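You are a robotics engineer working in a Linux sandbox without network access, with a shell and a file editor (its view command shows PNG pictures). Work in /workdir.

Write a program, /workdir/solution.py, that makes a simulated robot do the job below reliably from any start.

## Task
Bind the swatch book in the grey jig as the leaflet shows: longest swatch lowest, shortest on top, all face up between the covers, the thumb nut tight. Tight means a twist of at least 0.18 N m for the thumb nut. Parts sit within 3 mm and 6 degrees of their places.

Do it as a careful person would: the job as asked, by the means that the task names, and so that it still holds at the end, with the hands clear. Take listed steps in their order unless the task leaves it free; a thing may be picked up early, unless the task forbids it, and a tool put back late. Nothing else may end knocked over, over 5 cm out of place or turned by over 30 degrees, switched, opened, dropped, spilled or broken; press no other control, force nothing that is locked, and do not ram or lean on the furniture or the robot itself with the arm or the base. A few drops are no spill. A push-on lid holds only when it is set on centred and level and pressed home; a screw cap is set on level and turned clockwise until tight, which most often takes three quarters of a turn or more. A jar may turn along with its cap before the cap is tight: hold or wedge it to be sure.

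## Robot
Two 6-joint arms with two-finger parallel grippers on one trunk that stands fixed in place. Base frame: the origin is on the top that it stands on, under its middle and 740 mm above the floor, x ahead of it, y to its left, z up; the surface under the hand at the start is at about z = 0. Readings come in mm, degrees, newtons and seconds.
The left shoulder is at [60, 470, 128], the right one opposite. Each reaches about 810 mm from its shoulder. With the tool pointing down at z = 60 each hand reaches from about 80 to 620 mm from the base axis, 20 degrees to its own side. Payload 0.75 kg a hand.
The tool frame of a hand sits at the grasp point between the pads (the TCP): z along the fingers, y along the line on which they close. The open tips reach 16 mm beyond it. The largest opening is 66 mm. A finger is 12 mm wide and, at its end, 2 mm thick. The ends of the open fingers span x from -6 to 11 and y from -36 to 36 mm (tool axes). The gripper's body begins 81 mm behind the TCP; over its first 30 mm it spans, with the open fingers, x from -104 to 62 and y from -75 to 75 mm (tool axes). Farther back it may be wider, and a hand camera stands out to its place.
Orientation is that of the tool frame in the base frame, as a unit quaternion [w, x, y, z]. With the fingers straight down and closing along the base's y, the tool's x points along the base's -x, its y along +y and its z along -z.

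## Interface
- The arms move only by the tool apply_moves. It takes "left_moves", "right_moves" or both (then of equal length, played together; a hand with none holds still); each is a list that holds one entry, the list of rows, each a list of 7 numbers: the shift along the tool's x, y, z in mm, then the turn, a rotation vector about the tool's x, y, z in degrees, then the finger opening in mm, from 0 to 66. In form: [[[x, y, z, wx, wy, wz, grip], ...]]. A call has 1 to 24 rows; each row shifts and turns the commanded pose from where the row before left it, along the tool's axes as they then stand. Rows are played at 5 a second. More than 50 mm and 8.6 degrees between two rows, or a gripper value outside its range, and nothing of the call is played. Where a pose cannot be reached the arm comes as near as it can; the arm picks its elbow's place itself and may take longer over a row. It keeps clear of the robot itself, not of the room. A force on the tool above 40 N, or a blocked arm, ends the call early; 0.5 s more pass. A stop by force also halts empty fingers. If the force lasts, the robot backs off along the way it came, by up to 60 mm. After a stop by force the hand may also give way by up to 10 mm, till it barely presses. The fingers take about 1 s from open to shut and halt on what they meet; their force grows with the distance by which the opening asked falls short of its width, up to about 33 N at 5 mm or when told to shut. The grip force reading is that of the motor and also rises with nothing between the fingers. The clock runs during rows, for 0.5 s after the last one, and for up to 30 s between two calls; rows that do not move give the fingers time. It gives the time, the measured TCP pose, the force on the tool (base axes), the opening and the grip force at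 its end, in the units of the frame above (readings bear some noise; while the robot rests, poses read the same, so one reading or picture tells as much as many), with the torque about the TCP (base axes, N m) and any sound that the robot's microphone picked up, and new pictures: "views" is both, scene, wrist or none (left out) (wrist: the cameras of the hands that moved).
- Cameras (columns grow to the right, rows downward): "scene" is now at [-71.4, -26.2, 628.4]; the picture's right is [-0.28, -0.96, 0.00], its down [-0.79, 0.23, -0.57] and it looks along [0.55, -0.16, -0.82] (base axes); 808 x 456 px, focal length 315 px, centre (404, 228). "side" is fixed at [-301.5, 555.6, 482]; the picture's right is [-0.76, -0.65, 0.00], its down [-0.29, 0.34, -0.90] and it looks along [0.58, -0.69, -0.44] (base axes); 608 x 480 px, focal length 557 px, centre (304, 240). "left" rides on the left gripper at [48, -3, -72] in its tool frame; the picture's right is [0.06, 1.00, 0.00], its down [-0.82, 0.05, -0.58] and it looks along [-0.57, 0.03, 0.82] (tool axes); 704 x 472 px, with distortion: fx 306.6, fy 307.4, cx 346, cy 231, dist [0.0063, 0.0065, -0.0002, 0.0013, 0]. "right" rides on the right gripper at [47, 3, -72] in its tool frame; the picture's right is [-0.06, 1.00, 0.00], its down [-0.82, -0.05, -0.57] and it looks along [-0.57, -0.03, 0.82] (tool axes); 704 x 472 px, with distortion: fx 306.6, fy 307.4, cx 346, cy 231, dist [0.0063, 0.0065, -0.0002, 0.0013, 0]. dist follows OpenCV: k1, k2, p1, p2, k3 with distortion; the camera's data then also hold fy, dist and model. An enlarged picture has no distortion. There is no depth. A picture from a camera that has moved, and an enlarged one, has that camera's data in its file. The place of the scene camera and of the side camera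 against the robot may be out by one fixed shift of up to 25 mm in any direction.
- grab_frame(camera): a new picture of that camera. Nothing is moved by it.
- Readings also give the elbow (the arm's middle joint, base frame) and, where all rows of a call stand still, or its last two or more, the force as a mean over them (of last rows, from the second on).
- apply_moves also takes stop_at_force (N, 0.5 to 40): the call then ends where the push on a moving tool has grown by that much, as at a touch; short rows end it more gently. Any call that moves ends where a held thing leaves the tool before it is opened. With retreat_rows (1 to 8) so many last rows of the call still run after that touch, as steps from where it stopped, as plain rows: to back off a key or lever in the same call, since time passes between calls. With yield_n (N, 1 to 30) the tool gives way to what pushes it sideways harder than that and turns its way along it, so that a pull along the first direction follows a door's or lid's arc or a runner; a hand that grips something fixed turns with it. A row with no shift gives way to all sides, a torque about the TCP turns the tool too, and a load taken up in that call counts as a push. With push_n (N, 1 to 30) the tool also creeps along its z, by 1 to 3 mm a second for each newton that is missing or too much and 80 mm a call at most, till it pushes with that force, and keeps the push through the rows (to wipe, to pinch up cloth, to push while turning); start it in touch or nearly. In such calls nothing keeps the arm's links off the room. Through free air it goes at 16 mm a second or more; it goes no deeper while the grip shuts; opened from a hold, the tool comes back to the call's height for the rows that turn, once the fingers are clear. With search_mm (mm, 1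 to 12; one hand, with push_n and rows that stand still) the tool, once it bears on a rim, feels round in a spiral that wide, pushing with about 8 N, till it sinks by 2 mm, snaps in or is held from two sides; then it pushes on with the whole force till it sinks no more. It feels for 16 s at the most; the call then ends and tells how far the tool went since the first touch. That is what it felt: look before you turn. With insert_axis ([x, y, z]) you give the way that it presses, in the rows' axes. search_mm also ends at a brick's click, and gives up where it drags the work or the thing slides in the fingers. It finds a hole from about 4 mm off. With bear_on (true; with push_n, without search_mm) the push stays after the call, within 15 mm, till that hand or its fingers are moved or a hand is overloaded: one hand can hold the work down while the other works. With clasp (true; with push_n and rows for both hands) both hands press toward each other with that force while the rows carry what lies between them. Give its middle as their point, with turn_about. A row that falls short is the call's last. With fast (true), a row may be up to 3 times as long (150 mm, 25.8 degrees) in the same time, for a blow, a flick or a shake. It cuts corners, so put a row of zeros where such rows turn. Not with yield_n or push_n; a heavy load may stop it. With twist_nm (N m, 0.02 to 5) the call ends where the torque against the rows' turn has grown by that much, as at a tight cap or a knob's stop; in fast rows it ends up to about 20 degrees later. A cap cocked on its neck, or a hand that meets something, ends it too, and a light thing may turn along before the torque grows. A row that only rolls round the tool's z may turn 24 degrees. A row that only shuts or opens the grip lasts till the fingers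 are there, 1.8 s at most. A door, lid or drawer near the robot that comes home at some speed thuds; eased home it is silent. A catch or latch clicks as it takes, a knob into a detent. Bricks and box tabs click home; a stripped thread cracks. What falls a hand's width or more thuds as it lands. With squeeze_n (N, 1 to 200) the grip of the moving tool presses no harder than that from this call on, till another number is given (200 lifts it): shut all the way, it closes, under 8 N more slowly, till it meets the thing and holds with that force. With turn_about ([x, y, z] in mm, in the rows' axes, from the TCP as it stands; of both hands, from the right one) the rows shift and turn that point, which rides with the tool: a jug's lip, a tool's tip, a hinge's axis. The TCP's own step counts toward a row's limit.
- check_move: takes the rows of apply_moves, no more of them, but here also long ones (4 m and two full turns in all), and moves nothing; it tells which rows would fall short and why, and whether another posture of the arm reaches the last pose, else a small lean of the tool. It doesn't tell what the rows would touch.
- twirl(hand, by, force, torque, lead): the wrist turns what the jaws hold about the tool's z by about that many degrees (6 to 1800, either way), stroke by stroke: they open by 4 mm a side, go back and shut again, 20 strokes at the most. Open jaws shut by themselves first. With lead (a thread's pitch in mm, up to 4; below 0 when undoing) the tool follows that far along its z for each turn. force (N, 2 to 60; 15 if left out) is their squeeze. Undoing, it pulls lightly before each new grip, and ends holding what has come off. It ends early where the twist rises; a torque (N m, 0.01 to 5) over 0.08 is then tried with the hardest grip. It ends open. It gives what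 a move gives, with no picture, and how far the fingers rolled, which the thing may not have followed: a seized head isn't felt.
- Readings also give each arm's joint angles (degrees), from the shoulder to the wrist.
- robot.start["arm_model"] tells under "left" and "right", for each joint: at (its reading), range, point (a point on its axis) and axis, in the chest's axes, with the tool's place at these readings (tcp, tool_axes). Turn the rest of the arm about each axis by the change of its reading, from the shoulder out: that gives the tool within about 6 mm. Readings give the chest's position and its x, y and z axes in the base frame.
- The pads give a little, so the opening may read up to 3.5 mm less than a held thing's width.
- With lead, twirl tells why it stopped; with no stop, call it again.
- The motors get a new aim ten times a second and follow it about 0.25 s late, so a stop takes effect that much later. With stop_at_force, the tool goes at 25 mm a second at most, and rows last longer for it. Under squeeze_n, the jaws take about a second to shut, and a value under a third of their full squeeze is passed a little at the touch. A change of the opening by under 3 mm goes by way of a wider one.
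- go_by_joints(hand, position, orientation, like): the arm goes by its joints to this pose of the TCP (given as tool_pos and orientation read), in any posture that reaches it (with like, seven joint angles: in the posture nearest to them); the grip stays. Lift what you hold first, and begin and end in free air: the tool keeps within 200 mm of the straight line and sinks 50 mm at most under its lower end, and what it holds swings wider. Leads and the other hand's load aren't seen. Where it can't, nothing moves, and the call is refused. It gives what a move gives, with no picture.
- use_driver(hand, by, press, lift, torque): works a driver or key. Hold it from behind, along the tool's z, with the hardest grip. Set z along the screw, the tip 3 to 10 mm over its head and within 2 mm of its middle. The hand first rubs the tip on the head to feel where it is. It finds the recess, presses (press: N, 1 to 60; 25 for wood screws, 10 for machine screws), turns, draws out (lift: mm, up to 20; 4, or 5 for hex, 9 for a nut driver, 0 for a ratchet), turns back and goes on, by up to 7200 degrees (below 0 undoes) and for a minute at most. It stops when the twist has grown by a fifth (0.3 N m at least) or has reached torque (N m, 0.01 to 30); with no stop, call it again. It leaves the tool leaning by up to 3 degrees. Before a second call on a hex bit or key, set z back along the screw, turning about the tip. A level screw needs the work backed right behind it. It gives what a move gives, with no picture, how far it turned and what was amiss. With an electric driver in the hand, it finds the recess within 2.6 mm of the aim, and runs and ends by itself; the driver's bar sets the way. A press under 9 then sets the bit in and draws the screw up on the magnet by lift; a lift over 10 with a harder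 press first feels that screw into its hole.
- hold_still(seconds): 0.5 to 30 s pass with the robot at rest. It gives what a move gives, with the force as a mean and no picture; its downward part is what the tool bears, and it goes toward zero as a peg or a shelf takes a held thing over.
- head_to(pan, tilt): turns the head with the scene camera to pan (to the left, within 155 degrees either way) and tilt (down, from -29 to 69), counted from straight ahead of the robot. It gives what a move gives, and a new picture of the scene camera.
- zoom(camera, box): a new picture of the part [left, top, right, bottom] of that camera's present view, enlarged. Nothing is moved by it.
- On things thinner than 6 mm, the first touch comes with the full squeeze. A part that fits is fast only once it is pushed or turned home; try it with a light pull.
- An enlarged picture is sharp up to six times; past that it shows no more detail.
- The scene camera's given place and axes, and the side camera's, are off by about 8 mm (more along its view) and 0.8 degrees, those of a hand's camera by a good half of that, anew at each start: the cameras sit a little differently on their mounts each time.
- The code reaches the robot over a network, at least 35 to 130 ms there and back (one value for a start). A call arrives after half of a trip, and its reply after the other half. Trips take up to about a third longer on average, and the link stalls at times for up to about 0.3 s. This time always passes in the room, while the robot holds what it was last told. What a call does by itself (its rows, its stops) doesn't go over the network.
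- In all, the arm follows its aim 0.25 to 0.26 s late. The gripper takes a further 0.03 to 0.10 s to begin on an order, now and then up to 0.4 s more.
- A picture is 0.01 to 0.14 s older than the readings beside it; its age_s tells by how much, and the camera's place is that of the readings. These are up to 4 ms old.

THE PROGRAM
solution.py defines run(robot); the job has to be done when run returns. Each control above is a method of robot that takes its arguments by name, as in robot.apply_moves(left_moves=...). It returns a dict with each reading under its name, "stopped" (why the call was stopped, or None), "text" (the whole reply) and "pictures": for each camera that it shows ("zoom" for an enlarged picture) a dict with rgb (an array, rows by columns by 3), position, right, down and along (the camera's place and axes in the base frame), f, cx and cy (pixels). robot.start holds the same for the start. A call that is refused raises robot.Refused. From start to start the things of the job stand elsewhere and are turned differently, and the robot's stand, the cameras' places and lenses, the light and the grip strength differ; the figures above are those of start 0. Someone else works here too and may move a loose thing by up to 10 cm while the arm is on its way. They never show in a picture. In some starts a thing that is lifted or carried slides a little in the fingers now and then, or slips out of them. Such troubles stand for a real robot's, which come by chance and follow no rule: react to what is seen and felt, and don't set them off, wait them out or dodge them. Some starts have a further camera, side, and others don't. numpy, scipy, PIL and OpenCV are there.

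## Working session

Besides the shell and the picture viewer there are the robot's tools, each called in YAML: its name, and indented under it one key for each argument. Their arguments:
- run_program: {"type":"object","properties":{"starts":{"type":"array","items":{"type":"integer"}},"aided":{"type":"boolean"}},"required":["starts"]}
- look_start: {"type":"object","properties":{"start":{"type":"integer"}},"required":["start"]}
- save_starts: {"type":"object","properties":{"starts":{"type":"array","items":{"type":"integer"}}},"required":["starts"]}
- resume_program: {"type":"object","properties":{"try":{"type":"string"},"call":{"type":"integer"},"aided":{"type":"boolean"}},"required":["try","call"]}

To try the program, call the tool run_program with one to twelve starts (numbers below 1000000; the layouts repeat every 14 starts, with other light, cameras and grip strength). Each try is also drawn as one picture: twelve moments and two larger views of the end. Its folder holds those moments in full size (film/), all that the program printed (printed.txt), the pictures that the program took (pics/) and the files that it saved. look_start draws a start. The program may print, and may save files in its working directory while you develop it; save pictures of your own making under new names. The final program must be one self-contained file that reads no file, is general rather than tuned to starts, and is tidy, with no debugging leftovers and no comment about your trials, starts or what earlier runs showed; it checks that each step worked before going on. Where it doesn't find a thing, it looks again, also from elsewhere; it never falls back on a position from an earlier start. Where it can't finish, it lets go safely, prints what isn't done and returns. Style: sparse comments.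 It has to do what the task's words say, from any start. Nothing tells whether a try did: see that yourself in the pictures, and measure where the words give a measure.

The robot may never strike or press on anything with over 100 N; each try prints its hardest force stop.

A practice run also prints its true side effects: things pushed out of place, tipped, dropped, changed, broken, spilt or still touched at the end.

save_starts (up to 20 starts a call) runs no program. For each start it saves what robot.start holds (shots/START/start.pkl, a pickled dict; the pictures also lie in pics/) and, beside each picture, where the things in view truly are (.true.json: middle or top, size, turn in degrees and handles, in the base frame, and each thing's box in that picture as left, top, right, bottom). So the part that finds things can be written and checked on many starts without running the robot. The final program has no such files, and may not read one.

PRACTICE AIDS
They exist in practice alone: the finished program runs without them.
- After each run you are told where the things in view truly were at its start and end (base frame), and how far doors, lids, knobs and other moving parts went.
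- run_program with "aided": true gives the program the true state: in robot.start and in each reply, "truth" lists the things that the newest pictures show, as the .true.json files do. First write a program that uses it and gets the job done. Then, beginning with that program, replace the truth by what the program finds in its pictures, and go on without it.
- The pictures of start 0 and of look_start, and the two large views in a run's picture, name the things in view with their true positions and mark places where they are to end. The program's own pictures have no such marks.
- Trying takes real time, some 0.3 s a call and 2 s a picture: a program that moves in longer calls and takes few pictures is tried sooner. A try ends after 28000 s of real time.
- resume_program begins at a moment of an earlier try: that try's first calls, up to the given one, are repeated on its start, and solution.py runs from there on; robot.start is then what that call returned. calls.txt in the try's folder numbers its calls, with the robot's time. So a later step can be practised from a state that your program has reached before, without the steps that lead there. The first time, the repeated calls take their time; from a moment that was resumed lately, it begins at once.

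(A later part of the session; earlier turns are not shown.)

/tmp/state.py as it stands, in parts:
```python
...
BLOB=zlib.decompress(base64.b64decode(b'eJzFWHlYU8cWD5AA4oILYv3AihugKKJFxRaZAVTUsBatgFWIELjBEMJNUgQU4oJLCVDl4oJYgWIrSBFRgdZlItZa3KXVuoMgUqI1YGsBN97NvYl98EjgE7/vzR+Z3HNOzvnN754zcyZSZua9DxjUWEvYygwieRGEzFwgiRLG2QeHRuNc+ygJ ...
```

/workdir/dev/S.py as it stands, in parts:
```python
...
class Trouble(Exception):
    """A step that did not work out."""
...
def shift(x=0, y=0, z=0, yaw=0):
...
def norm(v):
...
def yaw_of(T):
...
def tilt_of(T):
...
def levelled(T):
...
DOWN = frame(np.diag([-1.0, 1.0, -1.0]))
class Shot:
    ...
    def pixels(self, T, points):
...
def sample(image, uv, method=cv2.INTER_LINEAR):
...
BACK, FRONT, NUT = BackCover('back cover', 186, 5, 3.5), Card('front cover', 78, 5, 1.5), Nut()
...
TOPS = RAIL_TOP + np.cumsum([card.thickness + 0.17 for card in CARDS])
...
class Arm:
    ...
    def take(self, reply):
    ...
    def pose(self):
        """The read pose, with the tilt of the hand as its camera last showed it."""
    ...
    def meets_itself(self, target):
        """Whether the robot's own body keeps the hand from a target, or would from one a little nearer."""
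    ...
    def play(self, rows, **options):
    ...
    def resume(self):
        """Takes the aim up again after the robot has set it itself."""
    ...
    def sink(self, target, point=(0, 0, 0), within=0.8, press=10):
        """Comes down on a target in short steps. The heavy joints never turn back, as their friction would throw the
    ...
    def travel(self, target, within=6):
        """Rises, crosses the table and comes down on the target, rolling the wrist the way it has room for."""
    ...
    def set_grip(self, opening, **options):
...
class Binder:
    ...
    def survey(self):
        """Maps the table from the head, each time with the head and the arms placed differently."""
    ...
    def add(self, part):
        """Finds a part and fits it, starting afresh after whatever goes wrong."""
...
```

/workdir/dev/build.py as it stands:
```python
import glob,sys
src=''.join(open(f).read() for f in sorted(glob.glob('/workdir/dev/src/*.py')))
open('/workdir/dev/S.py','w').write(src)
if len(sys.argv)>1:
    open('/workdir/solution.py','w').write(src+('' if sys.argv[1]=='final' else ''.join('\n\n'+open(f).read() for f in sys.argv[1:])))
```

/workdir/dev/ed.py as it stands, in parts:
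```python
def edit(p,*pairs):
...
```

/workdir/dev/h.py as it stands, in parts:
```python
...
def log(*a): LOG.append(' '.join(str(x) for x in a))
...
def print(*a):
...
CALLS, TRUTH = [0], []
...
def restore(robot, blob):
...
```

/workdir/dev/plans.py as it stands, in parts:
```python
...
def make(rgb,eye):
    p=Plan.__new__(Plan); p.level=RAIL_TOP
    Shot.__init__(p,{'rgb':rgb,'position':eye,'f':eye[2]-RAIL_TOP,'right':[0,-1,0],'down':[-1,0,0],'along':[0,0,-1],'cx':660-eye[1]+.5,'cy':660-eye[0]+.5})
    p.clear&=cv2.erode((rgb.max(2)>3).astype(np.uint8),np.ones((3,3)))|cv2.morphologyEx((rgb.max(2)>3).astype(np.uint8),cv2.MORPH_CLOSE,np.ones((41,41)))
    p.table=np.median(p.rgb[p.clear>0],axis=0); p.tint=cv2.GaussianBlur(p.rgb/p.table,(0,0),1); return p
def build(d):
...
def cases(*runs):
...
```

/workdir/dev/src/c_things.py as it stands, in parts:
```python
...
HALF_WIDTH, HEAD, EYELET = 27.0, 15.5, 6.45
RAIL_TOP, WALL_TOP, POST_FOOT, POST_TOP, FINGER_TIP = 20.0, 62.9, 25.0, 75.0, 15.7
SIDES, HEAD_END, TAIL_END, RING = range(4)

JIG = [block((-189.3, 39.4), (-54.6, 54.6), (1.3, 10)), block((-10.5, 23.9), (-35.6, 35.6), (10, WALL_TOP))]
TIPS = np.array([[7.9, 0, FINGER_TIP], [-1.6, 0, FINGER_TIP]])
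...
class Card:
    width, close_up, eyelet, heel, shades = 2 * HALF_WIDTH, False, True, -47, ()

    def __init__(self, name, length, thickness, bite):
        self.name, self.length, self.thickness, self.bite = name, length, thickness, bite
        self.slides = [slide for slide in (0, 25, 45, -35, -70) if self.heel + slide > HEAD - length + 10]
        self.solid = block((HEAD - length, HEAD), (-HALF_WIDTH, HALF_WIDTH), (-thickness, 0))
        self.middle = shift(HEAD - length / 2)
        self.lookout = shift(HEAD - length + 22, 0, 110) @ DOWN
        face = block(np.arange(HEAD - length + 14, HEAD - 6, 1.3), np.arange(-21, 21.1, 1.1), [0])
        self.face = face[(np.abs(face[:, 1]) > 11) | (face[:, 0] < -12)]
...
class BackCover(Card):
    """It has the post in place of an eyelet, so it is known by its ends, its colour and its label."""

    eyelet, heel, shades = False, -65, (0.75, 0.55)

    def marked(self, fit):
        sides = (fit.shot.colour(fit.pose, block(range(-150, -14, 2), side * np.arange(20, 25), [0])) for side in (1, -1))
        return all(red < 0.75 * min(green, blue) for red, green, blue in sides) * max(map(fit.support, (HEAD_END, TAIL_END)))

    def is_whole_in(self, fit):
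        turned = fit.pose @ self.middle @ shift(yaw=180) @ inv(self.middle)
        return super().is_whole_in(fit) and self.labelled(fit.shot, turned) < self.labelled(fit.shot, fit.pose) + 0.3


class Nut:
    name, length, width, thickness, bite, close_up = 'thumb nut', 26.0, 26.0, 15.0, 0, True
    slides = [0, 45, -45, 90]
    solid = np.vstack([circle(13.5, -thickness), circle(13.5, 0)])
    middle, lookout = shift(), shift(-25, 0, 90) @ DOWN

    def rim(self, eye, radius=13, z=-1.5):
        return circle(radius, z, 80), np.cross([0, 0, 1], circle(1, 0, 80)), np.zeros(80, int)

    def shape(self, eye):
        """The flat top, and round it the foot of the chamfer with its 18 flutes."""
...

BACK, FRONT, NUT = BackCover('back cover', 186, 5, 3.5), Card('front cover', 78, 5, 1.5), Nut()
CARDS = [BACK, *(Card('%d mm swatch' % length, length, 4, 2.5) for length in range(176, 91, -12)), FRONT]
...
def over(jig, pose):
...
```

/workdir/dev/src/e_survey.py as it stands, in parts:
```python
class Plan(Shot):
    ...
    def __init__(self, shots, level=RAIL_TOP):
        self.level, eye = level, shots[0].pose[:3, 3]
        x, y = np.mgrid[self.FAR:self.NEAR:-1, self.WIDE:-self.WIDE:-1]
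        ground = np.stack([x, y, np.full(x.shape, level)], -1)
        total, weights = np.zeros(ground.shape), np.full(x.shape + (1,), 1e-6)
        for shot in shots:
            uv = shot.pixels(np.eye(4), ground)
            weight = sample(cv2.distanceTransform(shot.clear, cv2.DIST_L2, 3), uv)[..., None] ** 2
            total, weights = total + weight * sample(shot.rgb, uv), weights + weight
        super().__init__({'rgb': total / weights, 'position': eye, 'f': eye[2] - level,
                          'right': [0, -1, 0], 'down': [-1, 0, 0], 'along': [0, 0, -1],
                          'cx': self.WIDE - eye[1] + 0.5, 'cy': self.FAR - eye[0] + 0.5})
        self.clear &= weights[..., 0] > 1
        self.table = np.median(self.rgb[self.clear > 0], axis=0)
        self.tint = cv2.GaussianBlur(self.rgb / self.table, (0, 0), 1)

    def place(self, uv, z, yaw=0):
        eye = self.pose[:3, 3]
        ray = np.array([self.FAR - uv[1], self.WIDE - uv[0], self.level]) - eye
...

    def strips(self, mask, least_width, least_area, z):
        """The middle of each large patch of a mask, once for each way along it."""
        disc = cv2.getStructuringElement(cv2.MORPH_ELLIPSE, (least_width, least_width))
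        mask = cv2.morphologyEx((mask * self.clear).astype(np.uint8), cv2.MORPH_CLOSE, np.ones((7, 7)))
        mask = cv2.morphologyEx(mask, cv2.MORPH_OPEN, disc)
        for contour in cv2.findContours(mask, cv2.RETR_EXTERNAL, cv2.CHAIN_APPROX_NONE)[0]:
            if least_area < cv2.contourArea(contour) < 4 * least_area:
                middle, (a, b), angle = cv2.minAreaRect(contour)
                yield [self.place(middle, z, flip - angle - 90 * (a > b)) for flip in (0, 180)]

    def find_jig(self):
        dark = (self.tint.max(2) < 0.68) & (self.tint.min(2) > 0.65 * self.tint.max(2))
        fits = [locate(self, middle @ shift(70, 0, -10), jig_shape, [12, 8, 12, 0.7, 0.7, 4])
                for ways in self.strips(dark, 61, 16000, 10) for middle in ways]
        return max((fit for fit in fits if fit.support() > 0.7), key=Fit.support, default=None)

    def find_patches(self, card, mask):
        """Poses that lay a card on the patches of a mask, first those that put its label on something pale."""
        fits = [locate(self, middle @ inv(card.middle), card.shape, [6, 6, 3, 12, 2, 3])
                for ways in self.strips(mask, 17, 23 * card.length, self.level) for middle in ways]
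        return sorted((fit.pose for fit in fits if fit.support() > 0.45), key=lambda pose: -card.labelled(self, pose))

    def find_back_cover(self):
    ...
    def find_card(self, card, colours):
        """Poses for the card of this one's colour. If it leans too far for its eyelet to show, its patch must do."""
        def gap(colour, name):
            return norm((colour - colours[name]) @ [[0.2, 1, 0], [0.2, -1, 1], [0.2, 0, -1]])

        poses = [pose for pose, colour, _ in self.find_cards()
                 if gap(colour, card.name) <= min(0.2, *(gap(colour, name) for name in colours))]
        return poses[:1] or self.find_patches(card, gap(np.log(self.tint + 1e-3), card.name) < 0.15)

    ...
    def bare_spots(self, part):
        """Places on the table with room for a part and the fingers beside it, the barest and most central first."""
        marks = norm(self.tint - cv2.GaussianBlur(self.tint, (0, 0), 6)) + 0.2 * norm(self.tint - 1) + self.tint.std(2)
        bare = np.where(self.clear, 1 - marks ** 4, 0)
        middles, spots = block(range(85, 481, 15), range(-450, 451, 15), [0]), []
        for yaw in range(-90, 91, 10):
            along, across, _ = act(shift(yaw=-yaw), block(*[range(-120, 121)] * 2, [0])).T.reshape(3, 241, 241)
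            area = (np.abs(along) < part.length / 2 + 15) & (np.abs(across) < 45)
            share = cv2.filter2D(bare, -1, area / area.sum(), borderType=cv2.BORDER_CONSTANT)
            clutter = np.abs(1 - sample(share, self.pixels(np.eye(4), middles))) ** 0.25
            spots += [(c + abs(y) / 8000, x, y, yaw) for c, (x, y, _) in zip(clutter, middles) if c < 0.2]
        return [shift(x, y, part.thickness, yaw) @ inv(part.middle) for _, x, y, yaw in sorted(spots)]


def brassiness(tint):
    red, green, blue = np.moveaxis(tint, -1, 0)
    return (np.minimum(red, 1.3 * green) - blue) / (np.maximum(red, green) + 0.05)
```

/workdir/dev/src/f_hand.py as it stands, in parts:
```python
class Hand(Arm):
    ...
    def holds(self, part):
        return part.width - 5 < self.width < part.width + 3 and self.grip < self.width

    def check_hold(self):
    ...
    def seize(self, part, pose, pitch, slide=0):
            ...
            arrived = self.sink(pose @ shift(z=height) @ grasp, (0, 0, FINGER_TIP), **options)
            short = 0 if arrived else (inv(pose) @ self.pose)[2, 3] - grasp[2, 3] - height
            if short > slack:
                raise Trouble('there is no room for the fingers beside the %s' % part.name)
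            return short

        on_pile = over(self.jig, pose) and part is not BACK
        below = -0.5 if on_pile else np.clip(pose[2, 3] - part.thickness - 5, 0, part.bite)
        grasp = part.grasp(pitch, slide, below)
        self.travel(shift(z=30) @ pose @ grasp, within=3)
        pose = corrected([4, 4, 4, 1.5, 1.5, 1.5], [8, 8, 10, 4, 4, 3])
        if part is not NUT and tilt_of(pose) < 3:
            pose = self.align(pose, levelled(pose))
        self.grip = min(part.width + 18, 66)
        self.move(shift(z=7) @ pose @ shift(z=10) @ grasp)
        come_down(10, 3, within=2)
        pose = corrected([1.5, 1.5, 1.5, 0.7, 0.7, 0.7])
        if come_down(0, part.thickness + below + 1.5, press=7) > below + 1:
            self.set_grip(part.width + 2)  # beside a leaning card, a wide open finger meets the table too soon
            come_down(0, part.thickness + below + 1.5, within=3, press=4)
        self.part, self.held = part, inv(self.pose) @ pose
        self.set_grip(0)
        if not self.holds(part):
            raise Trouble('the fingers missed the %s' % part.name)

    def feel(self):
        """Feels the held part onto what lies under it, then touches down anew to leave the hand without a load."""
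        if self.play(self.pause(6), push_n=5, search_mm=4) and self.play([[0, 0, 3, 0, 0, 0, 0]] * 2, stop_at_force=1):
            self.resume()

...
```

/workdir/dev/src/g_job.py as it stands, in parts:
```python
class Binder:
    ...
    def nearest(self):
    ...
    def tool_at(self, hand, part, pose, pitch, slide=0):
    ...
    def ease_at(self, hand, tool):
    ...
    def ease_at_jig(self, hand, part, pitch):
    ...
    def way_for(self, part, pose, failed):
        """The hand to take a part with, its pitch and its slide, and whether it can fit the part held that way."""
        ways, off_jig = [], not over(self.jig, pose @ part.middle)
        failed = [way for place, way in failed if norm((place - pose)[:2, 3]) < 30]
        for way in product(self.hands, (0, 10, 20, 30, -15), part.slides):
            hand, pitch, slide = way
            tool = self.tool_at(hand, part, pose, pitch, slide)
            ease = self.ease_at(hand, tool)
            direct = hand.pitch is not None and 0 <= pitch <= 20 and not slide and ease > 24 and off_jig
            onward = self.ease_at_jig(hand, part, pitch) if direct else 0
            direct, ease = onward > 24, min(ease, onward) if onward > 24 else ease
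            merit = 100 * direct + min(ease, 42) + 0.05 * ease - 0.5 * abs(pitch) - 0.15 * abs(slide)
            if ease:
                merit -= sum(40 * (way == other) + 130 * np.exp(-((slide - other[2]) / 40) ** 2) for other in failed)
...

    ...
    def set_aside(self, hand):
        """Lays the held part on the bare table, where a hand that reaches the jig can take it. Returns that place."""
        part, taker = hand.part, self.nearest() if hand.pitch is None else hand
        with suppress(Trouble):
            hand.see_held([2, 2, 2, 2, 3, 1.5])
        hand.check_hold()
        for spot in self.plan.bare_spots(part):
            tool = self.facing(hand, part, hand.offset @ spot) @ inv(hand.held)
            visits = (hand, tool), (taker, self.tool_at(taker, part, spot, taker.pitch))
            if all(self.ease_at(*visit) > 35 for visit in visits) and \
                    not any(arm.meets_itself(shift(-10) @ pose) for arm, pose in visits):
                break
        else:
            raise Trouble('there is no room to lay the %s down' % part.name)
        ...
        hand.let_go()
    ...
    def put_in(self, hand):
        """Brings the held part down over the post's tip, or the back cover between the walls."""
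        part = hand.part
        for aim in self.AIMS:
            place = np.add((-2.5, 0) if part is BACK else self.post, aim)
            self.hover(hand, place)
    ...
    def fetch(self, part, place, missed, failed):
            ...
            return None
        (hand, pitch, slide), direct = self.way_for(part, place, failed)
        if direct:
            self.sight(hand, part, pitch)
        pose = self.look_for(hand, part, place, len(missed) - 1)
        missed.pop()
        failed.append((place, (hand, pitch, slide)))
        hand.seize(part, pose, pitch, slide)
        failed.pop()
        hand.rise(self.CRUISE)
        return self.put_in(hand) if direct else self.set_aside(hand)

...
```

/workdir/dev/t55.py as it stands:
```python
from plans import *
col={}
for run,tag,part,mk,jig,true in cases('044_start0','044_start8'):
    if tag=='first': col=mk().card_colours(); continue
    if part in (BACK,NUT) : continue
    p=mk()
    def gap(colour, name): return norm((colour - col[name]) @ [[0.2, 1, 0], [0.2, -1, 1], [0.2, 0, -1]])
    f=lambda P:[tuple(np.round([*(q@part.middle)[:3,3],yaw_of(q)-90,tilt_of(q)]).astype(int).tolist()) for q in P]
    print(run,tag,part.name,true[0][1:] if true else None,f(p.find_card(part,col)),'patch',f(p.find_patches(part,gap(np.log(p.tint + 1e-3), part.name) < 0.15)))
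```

```bash
cd /workdir/dev; python3 - <<'E'
from ed import edit
edit('src/e_survey.py',
("    def strips(self, mask, least_width, least_area, z):","    def strips(self, mask, least_width, least_area, most_area, z):"),
("< 4 * least_area:","< most_area:"),
("self.strips(dark, 61, 16000, 10)","self.strips(dark, 61, 16000, 64000, 10)"),
("[6, 6, 3, 12, 2, 3])\n                for ways in self.strips(mask, 17, 23 * card.length, self.level)","[6, 6, 3, 15, 2, 3])\n                for ways in self.strips(mask, 11, 12 * card.length, 90 * card.length, self.level)"),
("gap(np.log(self.tint + 1e-3), card.name) < 0.15)","gap(np.log(self.tint + 1e-3), card.name) < 0.2)"))
E
python3 build.py; sed -i 's/< 0.15/< 0.2/' t55.py; cat > t53.py <<'E'
from plans import *
for run,tag,part,mk,jig,true in cases('037','038','039','041','043','044'):
    if part is not BACK: continue
    P=mk().find_back_cover(); y=yaw_of(P[0])-90 if P else 999
    if len(P)!=2 or abs(y-(true[0][2] if true else 0))>(6 if true else 30) or abs(tilt_of(P[0])-(true[0][3] if true else 0))>10: print(run,tag,true,[(round(yaw_of(q)-90),round(tilt_of(q))) for q in P])
E
timeout 570 python3 t53.py & timeout 570 python3 t55.py; wait
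```

```text
044_start0 3 176 mm swatch ([256.0, -335.0, 18.0], -68.0, 0) [(246, -336, 20, -70, 0)] patch [(644, -161, 26, -180, 40), (70, 626, 21, -58, 20)]
044_start0 4 164 mm swatch ([183.0, 199.0, 17.0], -65.0, 22) [(186, 202, 20, -68, 0)] patch [(188, 203, 18, -66, 25), (188, 203, 17, -246, 25)]
044_start0 5 152 mm swatch ([273.0, 15.0, 18.0], -70.0, 0) [(273, 16, 20, -72, 0)] patch [(277, 15, 16, -71, 2), (277, 15, 17, -251, 2)]
044_start0 6 140 mm swatch ([326.0, -509.0, 15.0], -70.0, 30) [(311, -509, 20, -73, 31), (313, -510, 19, -254, 31)] patch [(311, -509, 20, -73, 31), (313, -510, 19, -254, 31)]
044_start0 7 140 mm swatch ([326.0, -509.0, 15.0], -70.0, 30) [(309, -507, 21, -72, 31), (315, -510, 16, -254, 31)] patch [(309, -507, 21, -72, 31), (315, -510, 16, -254, 31)]
044_start8 3 176 mm swatch ([278.0, -336.0, 18.0], -88.0, 0) [(286, -341, 20, -90, 0)] patch [(63, 616, 20, -17, 5), (62, 616, 20, -197, 1)]
044_start8 4 164 mm swatch ([266.0, 217.0, 18.0], -97.0, 0) [(276, 210, 20, -98, 0)] patch [(279, 211, 16, -97, 5), (278, 211, 17, 84, 5)]
044_start8 5 140 mm swatch ([300.0, -482.0, 18.0], -88.0, 0) [(310, -489, 22, -267, 5)] patch [(310, -489, 22, -267, 5)]
044_start8 6 140 mm swatch ([300.0, -482.0, 18.0], -88.0, 0) [(308, -488, 20, -90, 0)] patch [(308, -491, 19, -89, 4), (308, -490, 21, -269, 5)]
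044_start8 7 128 mm swatch ([297.0, 335.0, 12.0], -96.0, 22) [(304, 313, 20, -84, 0)] patch [(305, 328, 15, -98, 27), (307, 324, 22, 83, 27)]
044_start8 8 116 mm swatch ([279.0, -231.0, 18.0], -78.0, 0) [(288, -236, 20, -80, 0)] patch [(290, -238, 18, -79, 4), (290, -238, 19, -259, 4)]
044_start8 9 104 mm swatch ([321.0, -426.0, 17.0], -84.0, 21) [(328, -437, 20, -78, 0)] patch [(329, -434, 19, -84, 21), (331, -433, 19, -265, 21)]
044_start8 10 92 mm swatch ([276.0, 99.0, 14.0], -99.0, 14) [(282, 90, 20, -100, 0)] patch [(287, 90, 15, 82, 14), (286, 90, 16, -98, 15), (643, 625, 21, -58, 29)]
044_start8 11 92 mm swatch ([276.0, 99.0, 14.0], -99.0, 14) [(283, 91, 20, -100, 0)] patch [(611, 648, 24, -58, 27), (288, 91, 15, 81, 13), (287, 91, 15, -99, 15), (609, 646, 21, -238, 39)]
037_start16 first None [(0, 28), (-181, 28)]
038_start212 first None [(0, 28), (-180, 28)]
039_start9 2 [('back cover', [304.0, 66.0, 72.0], -82.0, 16)] [(-81, 11)]
039_start9 3 [('back cover', [304.0, 66.0, 72.0], -82.0, 16)] [(-82, 5), (-263, 2)]
041_start9 2 [('back cover', [301.0, 67.0, 72.0], -84.0, 16)] [(-85, 5), (-264, 23)]
044_start2 first None [(-1, 27), (-181, 28)]
044_start9 2 [('back cover', [420.0, 257.0, 35.0], 1.0, 22)] [(0, 2), (-180, 2)]
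044_start9 3 [('back cover', [421.0, 256.0, 36.0], 0.0, 23)] [(-2, 5), (-182, 5)]
```

```bash
cd /workdir/dev; python3 - <<'E'
from ed import edit
edit('src/e_survey.py',
('''        return poses[:1] or self.find_patches(card, gap(np.log(self.tint + 1e-3), card.name) < 0.2)
''','''        patches = (gap(np.log(self.tint + 1e-3), card.name) < 0.2) & (self.tint.std(2) > 0.08)
        return poses[:1] or self.find_patches(card, patches)
'''),
('''        self.tint = cv2.GaussianBlur(self.rgb / self.table, (0, 0), 1)
''','''        self.tint = cv2.GaussianBlur(self.rgb / self.table, (0, 0), 1)
        marks = norm(self.tint - cv2.GaussianBlur(self.tint, (0, 0), 6)) + 0.2 * norm(self.tint - 1) + self.tint.std(2)
        self.bare = np.where(self.clear, 1 - marks ** 4, 0)
'''),
('''        marks = norm(self.tint - cv2.GaussianBlur(self.tint, (0, 0), 6)) + 0.2 * norm(self.tint - 1) + self.tint.std(2)
        bare = np.where(self.clear, 1 - marks ** 4, 0)
        middles''','''        middles'''),
("cv2.filter2D(bare,","cv2.filter2D(self.bare,"),
('''for _, x, y, yaw in sorted(spots)]
''','''for _, x, y, yaw in sorted(spots)]

    def way_out(self, card, pose):
        """How far to draw a card along its length to bring most of it onto bare table."""
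        return max((80, 120, -120), key=lambda by: (sample(self.bare, self.pixels(pose @ shift(by), card.face)) > 0.999).mean())
'''))
edit('plans.py',("p.tint=cv2.GaussianBlur(p.rgb/p.table,(0,0),1); return p","p.tint=cv2.GaussianBlur(p.rgb/p.table,(0,0),1); p.bare=np.where(p.clear,1-(norm(p.tint - cv2.GaussianBlur(p.tint, (0, 0), 6)) + 0.2 * norm(p.tint - 1) + p.tint.std(2))**4,0); return p"))
edit('src/c_things.py',
("    width, close_up, eyelet, heel, shades = 2 * HALF_WIDTH, False, True, -47, ()\n","    widths, close_up, eyelet, heel, shades = [2 * HALF_WIDTH], False, True, -47, ()\n"),
('''    eyelet, heel, shades = False, -65, (0.75, 0.55)
''','''    widths, eyelet, heel, shades = [2 * HALF_WIDTH, 6], False, -65, (0.75, 0.55)

    def __init__(self):
        super().__init__('back cover', 186, 5, 3.5)
        self.slides.append(BY_POST)

    def grasp(self, pitch=0, slide=0, below=None):
        return shift(0, 0, 22 + FINGER_TIP) @ DOWN if slide == BY_POST else super().grasp(pitch, slide, below)
'''),
("BackCover('back cover', 186, 5, 3.5)","BackCover()"),
("SIDES, HEAD_END, TAIL_END, RING = range(4)\n","SIDES, HEAD_END, TAIL_END, RING = range(4)\nBY_POST = 75  # the slide that stands for holding the back cover by its post\n"),
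("    name, length, width, thickness, bite, close_up = 'thumb nut', 26.0, 26.0, 15.0, 0, True\n","    name, length, widths, thickness, bite, close_up = 'thumb nut', 26.0, [26.0], 15.0, 0, True\n"))
edit('src/f_hand.py',
("        return part.width - 5 < self.width < part.width + 3 and self.grip < self.width\n","        return any(width - 4.5 < self.width < width + 3 for width in part.widths) and self.grip < self.width\n"),
("        grasp = part.grasp(pitch, slide, below)\n","        grasp, width = part.grasp(pitch, slide, below), part.widths[slide == BY_POST]\n"),
("min(part.width + 18, 66)","min(width + 18, 66)"),
("self.set_grip(part.width + 2)","self.set_grip(width + 2)"),
('''    def feel(self):
''','''    def drag(self, card, pose, pitch, by):
        """Draws a card along its length with the shut fingertips pressed on its leading end."""
        lead = 25 if by > 0 else HEAD + 25 - card.length - card.heel
        touch = levelled(pose) @ card.grasp(pitch, lead, -card.thickness)
        self.set_grip(0)
        self.travel(shift(z=15) @ touch, within=3)
        self.sink(shift(z=-2) @ touch, TIPS[0], within=3, press=4)
        step = self.pose[:3, :3].T @ levelled(pose)[:3, 0] * by / 24
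        if self.play([[*step, 0, 0, 0, 0]] * 24, push_n=3):
            self.resume()

    def feel(self):
'''))
edit('src/g_job.py',
('''        part, taker = hand.part, self.nearest() if hand.pitch is None else hand
''','''        part = hand.part
        takers = [arm for arm in self.hands if arm.pitch is not None and self.ease_at_jig(arm, part, arm.pitch) > 24]
'''),
('''            visits = (hand, tool), (taker, self.tool_at(taker, part, spot, taker.pitch))
            if all(self.ease_at(*visit) > 35 for visit in visits) and \\
                    not any(arm.meets_itself(shift(-10) @ pose) for arm, pose in visits):
                break
''','''            if reaches(hand, tool) and any(reaches(arm, self.tool_at(arm, part, spot, arm.pitch)) for arm in takers):
                break
'''),
('''Returns that place."""
        part = hand.part
        takers''','''Returns that place."""
        def reaches(arm, pose):
            return self.ease_at(arm, pose) > 35 and not arm.meets_itself(shift(-10) @ pose)

        part = hand.part
        takers'''),
('''        failed = [way for place, way in failed if norm((place - pose)[:2, 3]) < 30]
''',''),
('''        (hand, pitch, slide), direct = self.way_for(part, place, failed)
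''','''        failed_here = [way for where, way in failed if norm((where - place)[:2, 3]) < 30]
        (hand, pitch, slide), direct = self.way_for(part, place, failed_here)
'''),
('''        missed.pop()
''','''        missed.pop()
        if len(failed_here) > 1 and part in CARDS[1:] and not over(self.jig, place):
            failed.clear()
            hand.drag(part, pose, pitch, self.plan.way_out(part, place))
            raise Trouble('the %s was wedged and has been drawn out' % part.name)
'''))
E
python3 build.py; grep -n "\.width\b" src/*.py; grep -n "^add" /workdir/runs/044_start8/log.txt | tail -2;  grep -n "^DROP\|^survey" /workdir/runs/044_start8/log.txt | tail -11 | head -4; grep -n "^DROP\|^survey\|^add" /workdir/runs/044_start9/log.txt | head -4; grep -c "left the tool" /workdir/runs/044_start{8,9}/log.txt
```

```text
src/d_arm.py:25:        self.width = reply[self.name + '_width']
src/f_hand.py:22:            hide_fingers(shot, self.pose, self.width + 1)
src/f_hand.py:46:            fit = locate(shot, self.pose, finger_shape(self.width), [6, 4, 6, 0.45, 0.45, 0.45],
src/f_hand.py:86:        return any(width - 4.5 < self.width < width + 3 for width in part.widths) and self.grip < self.width
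489:add ['104 mm swatch'] call 646 t 922
550:add ['92 mm swatch'] call 716 t 1018
505:DROP 104 mm swatch in lift at [ -19.3 -319.7   42.1    0.1    0.6    3.6] call 663
508:survey [] call 665 t 951
561:DROP 92 mm swatch in lift at [-69.4 195.   82.8   0.2  -0.2 -10. ] call 734
564:survey [] call 736 t 1051
1:survey [] call 4 t 7
7:add ['back cover'] call 14 t 40
23:DROP back cover in lift at [ 70.  290.7  55.5   1.9  -3.5  94.2] call 34
26:survey [] call 36 t 84
/workdir/runs/044_start8/log.txt:0
/workdir/runs/044_start9/log.txt:0
```

```bash
cd /workdir/dev; sed -i 's/width - 4.5 < self.width/width - 5 < self.width/' src/f_hand.py; cat > expA.py <<'E'
_survey2 = Binder.survey
def survey2(self):
    _survey2(self)
    cv2.imwrite('plan%02d.jpg' % self.surveys, self.plan.rgb.clip(0, 255).astype(np.uint8)[..., ::-1])
    log('   TRUE', [(t['name'], t['centre'], t['yaw'], t['tilt']) for t in TRUTH if t['name'] in ('back cover', 'white swatch')])
Binder.survey = survey2
def experiment(robot):
    b = restore(robot, BLOB)
    for h in b.hands: h.take(robot.start); h.resume(); h.grip = 66; h.part = None
    b.survey(); b.add(CARDS[int(np.searchsorted(TOPS, b.height + 1))])
    print('done')
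E
python3 mk.py 044_start9 14 expA.py
```

```text
(no output)
```

resume_program:
  try: "044_start9"
  call: 36
  aided: true

```text
start 9: the program ran to its end; ended at 169 s after 56 calls; force stops 0; side effects: none; picture: runs/045_start9/film.png
truly, at the start (base frame, mm): back cover middle [466.0, 265.0, 43.0], turned 3.0 degrees; grey swatch middle [228.0, -143.0, 18.0], turned -109.0 degrees; blue swatch middle [320.0, 344.0, 18.0], turned -91.0 degrees; green swatch middle [323.0, 174.0, 18.0], turned -91.0 degrees; yellow swatch middle [189.0, -310.0, 18.0], turned -109.0 degrees; orange swatch middle [339.0, 429.0, 18.0], turned -91.0 degrees; pink swatch middle [284.0, -73.0, 18.0], turned -109.0 degrees; purple swatch middle [234.0, -235.0, 18.0], turned -109.0 degrees; white swatch middle [355.0, 259.0, 18.0], turned -91.0 degrees; front cover middle [450.0, -6.0, 19.0], turned -168.0 degrees; thumb nut middle [497.0, -225.0, 8.0], turned -66.0 degrees; card rest middle [319.0, 302.0, 8.0], turned -91.0 degrees; card rest middle [466.0, 265.0, 8.0], turned 3.0 degrees; card rest middle [450.0, -6.0, 8.0], turned -168.0 degrees; card rest middle [214.0, -183.0, 8.0], turned -109.0 degrees; leaflet middle [654.0, 35.0, 133.0], turned -93.0 degrees
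truly, at the end (base frame, mm): back cover middle [299.0, 49.0, 47.0], turned -90.0 degrees; grey swatch middle [228.0, -143.0, 18.0], turned -109.0 degrees; blue swatch middle [320.0, 344.0, 18.0], turned -91.0 degrees; green swatch middle [323.0, 174.0, 18.0], turned -91.0 degrees; yellow swatch middle [189.0, -310.0, 18.0], turned -109.0 degrees; orange swatch middle [339.0, 429.0, 18.0], turned -91.0 degrees; pink swatch middle [284.0, -73.0, 18.0], turned -109.0 degrees; purple swatch middle [234.0, -235.0, 18.0], turned -109.0 degrees; white swatch middle [355.0, 259.0, 18.0], turned -91.0 degrees; front cover middle [450.0, -6.0, 19.0], turned -168.0 degrees; thumb nut middle [497.0, -225.0, 8.0], turned -66.0 degrees; card rest middle [450.0, -6.0, 8.0], turned -168.0 degrees; card rest middle [214.0, -183.0, 8.0], turned -109.0 degrees; card rest middle [319.0, 302.0, 8.0], turned -91.0 degrees; card rest middle [459.0, 265.0, 8.0], turned 4.0 degrees; leaflet middle [654.0, 35.0, 133.0], turned -93.0 degrees
done
```

```bash
cd /workdir/dev; grep -v "see_jig\|see_post" /workdir/runs/045_start9/log.txt | head -24 | cut -c1-220; cat expA.py > expB.py; cat >> expB.py <<'E'
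_way = Binder.way_for
def way2(self, part, pose, failed):
    if not WAYS: failed = [(self.hands[0], 0, 0)]
    WAYS.append(1); return _way(self, part, pose, failed)
Binder.way_for, WAYS = way2, []
E
python3 mk.py 044_start9 14 expB.py
```

```text
survey [] call 0 t 85
   TRUE [('back cover', [452.0, 262.0, 43.0], 5.0, 0), ('white swatch', [355.0, 259.0, 18.0], -91.0, 0)]
add ['back cover'] call 8 t 95
whereabouts ['back cover'] call 8 t 95
   PLACE [ 79.3 293.6  16.8   4.5   3.1  95.4]
way_for ['back cover'] call 8 t 95
   way left (0, 0) True
sight ['left', 'back cover'] call 10 t 103
   POST [0. 0.] jig [375.9  47.6   0.5   0.    0.   -0.5]
  #5 look_for/match back cover [445.4 347.4  14.6  -1.4   3.   95.1] d [ 8.5 11.4 -4.5 -3.5  3.8 -0. ] sup [0.85, 0.94, 0.48]
seize ['left', 'back cover'] call 20 t 123
  #6 corrected/match back cover [447.2 341.3  22.2   1.7  -2.5  94.2] d [-11.6   0.9   0.1  -0.6  -2.6  -0.9] sup [0.96, 0.94, 0.0]
    sink seize/come_down True 0.9,0.3,7.0 1.1,-0.3,4.2 -0.6,-1.3,1.1 0.5,-0.2,-0.0 rot [ 0.1  0.1 -0.1] F [0.9, -0.4, 1.1] elbow 96
  #7 corrected/match back cover [447.4 337.8  21.5   0.4  -0.7  94. ] d [-1.5 -0.3  1.5 -0.2 -0.7 -0.3] sup [1.0, 0.94, 0.0]
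    sink seize/come_down True 0.5,-0.4,9.0 0.4,1.5,4.8 0.1,0.8,1.8 -0.1,0.4,0.8 rot [-0.8  0.4  0.1] F [0.6, 0.3, 0.9] elbow 97
put_in ['left'] call 32 t 140
hover ['left'] call 32 t 140
  #8 see_held/match back cover [377.3  48.3  96.4   0.9  -1.3  -0.9] d [ 0.9 -0.6  0.6 -0.  -0.3 -0.5] sup [1.0, 0.94, 0.0]
    sink put_in/hover True 4.1,0.8,11.9 1.6,-0.7,5.9 1.0,0.1,2.6 -0.2,-0.3,0.1 rot [ 0.4 -0.2  0. ] F [0.1, 1.4, 0.9] elbow 71
    sink fetch/put_in True -0.2,-0.3,25.2 0.7,-1.2,17.6 -0.3,0.4,8.4 -0.2,-0.6,4.3 -0.2,0.7,0.8 rot [ 0.7 -0.3  0.2] F [-0.3, 0.8, 0.5] elbow 74
  #9 see_held/match back cover [372.7  48.2  60.3   0.7  -0.2  -0.2] d [-0.4 -0.1  0.1 -0.   0.   0.1] sup [1.0, 0.89, 0.0]
   PUT [-3.1  0.6 59.7  0.7 -0.2  0.3] post [0. 0.]
lower ['left'] call 43 t 154
    sink settle/lower True -1.6,0.7,32.7 1.1,0.3,25.2 -0.5,-0.0,15.9 -0.1,-0.3,8.7 -0.5,0.3,4.0 -0.3,-0.0,1.5 -0.3,-0.1,1.0 -0.1,0.0,-0.1 rot [ 0.6 -0.6 -0. ] F [0.3, -1.2, 4.1] elbow 77
```

resume_program:
  try: "044_start9"
  call: 36
  aided: true

```text
start 9: the program ran to its end; ended at 255 s after 95 calls; force stops 0; side effects: none; picture: runs/046_start9/film.png
truly, at the start (base frame, mm): back cover middle [466.0, 265.0, 43.0], turned 3.0 degrees; grey swatch middle [228.0, -143.0, 18.0], turned -109.0 degrees; blue swatch middle [320.0, 344.0, 18.0], turned -91.0 degrees; green swatch middle [323.0, 174.0, 18.0], turned -91.0 degrees; yellow swatch middle [189.0, -310.0, 18.0], turned -109.0 degrees; orange swatch middle [339.0, 429.0, 18.0], turned -91.0 degrees; pink swatch middle [284.0, -73.0, 18.0], turned -109.0 degrees; purple swatch middle [234.0, -235.0, 18.0], turned -109.0 degrees; white swatch middle [355.0, 259.0, 18.0], turned -91.0 degrees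; front cover middle [450.0, -6.0, 19.0], turned -168.0 degrees; thumb nut middle [497.0, -225.0, 8.0], turned -66.0 degrees; card rest middle [319.0, 302.0, 8.0], turned -91.0 degrees; card rest middle [466.0, 265.0, 8.0], turned 3.0 degrees; card rest middle [450.0, -6.0, 8.0], turned -168.0 degrees; card rest middle [214.0, -183.0, 8.0], turned -109.0 degrees; leaflet middle [654.0, 35.0, 133.0], turned -93.0 degrees
truly, at the end (base frame, mm): back cover middle [299.0, 49.0, 47.0], turned -90.0 degrees; grey swatch middle [228.0, -143.0, 18.0], turned -109.0 degrees; blue swatch middle [320.0, 344.0, 18.0], turned -91.0 degrees; green swatch middle [323.0, 174.0, 18.0], turned -91.0 degrees; yellow swatch middle [189.0, -310.0, 18.0], turned -109.0 degrees; orange swatch middle [339.0, 429.0, 18.0], turned -91.0 degrees; pink swatch middle [284.0, -73.0, 18.0], turned -109.0 degrees; purple swatch middle [234.0, -235.0, 18.0], turned -109.0 degrees; white swatch middle [355.0, 259.0, 18.0], turned -91.0 degrees; front cover middle [450.0, -6.0, 19.0], turned -168.0 degrees; thumb nut middle [497.0, -225.0, 8.0], turned -66.0 degrees; card rest middle [450.0, -6.0, 8.0], turned -168.0 degrees; card rest middle [214.0, -183.0, 8.0], turned -109.0 degrees; card rest middle [319.0, 302.0, 8.0], turned -91.0 degrees; card rest middle [466.0, 265.0, 8.0], turned 3.0 degrees; leaflet middle [654.0, 35.0, 133.0], turned -93.0 degrees
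done
```

```bash
cd /workdir/dev; grep -v "see_jig\|see_post" /workdir/runs/046_start9/log.txt | head -34 | cut -c1-220
```

```text
survey [] call 0 t 85
   TRUE [('back cover', [452.0, 262.0, 43.0], 5.0, 0), ('white swatch', [355.0, 259.0, 18.0], -91.0, 0)]
add ['back cover'] call 8 t 95
whereabouts ['back cover'] call 8 t 95
   PLACE [ 79.3 293.6  16.8   4.5   3.1  95.4]
way_for ['back cover'] call 8 t 95
   way left (0, 75) False
  #2 look_for/match back cover [445.5 348.   15.4  -0.4   3.4  95. ] d [ 9.1 11.3 -3.7 -2.7  3.4 -0.1] sup [0.96, 0.94, 0.52]
seize ['left', 'back cover'] call 13 t 111
  #3 corrected/match back cover [447.7 342.5  18.3   0.8  -0.7  94.5] d [-10.    2.1  -2.9  -0.   -1.   -0.5] sup [0.95, 0.89, 0.0]
    sink seize/come_down True 1.0,1.7,6.6 -0.2,0.3,3.5 -0.8,-0.3,0.3 rot [-0.1  0.1  0.1] F [0.0, 0.5, 1.7] elbow 100
  #4 corrected/match back cover [447.5 340.7  19.3   0.3  -0.3  94.3] d [-0.6  0.3  0.8 -0.1 -0.4 -0.2] sup [1.0, 1.0, 0.0]
    sink seize/come_down True -0.2,-1.3,9.5 -0.7,0.7,4.9 0.0,0.4,2.3 0.4,0.2,0.7 rot [-0.5  0.1  0.3] F [-0.1, -0.3, 1.5] elbow 101
set_aside ['left'] call 27 t 130
  #5 see_held/match back cover [447.8 340.   66.3   2.2  -1.5  93.8] d [-1.3 -0.6  2.   0.1 -1.8 -0.4] sup [0.97, 0.2, 0.0]
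  #6 see_held/match back cover [447.7 340.3  66.    1.8  -1.1  93.9] d [-1.  -0.5  1.7  0.1 -1.3 -0.3] sup [1.0, 0.2, 0.0]
  #7 see_held/match back cover [447.8 339.7  66.6   2.5  -2.   93.8] d [-1.6 -0.6  2.3 -0.1 -2.3 -0.4] sup [0.97, 0.2, 0.0]
  #8 see_held/match back cover [447.7 340.   66.2   2.   -1.6  93.9] d [-1.2 -0.5  1.9 -0.1 -1.8 -0.3] sup [1.0, 0.2, 0.0]
  CHECK left hand would fall short: row 1, 2 (row 1: joint 6 at its end (1 is at the shoulder); short by 398.0 mm and 130.0 degrees; another posture of the ar
  CHECK left hand would fall short: row 1, 2 (row 1: joint 6 at its end (1 is at the shoulder); short by 362.0 mm and 129.0 degrees; no clear posture reaches 
    sink fetch/set_aside True 1.8,-0.6,18.2 1.6,0.1,9.5 0.9,0.4,4.5 0.9,0.7,0.4 rot [0.3 0.3 0.3] F [0.3, 1.8, 1.4] elbow 64
   SPOT [100.  -62.5   5.    0.    0.  -90. ]
way_for ['back cover'] call 39 t 180
   way left (0, 0) True
sight ['left', 'back cover'] call 40 t 180
   POST [0. 0.] jig [376.   47.8   0.4   0.    0.   -0.5]
  #12 look_for/match back cover [104.6 -70.5   1.7   2.5   2.3 -90.2] d [10.2  2.  -4.5  0.1  3.1 -0.2] sup [0.85, 0.94, 0.52]
seize ['left', 'back cover'] call 46 t 196
  #13 corrected/match back cover [104.3 -63.4   9.3  -2.4  -2.8 -90. ] d [-12.8  -0.1  -1.2   0.2  -3.3   0.2] sup [0.97, 0.89, 0.0]
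    sink seize/come_down True 2.5,0.2,6.0 2.2,0.1,4.6 0.7,0.0,2.7 0.7,-0.4,0.2 rot [-0.4  0.9 -0.1] F [0.3, -0.5, 1.1] elbow 84
  #14 corrected/match back cover [103.4 -61.8  10.2  -2.7  -3.  -90.2] d [-1.6 -0.9  1.  -0.  -0.3 -0.2] sup [1.0, 0.89, 0.0]
    sink seize/come_down False 2.8,-1.1,9.5 -0.2,-0.5,5.2 -0.3,0.2,1.8 -0.1,0.3,1.3 -0.1,0.3,1.3 -0.1,0.3,1.3 -0.1,0.3,1.3 -0.1,0.3,1.3 -0.1,0.3,1.3 -0.1,0.3,1.3 -0.1,0.4,1.2 -0.1,0.4,1.2 0.0,0.4,1.2 rot [0.3 0.9 0. ] F 
put_in ['left'] call 67 t 222
hover ['left'] call 67 t 222
```

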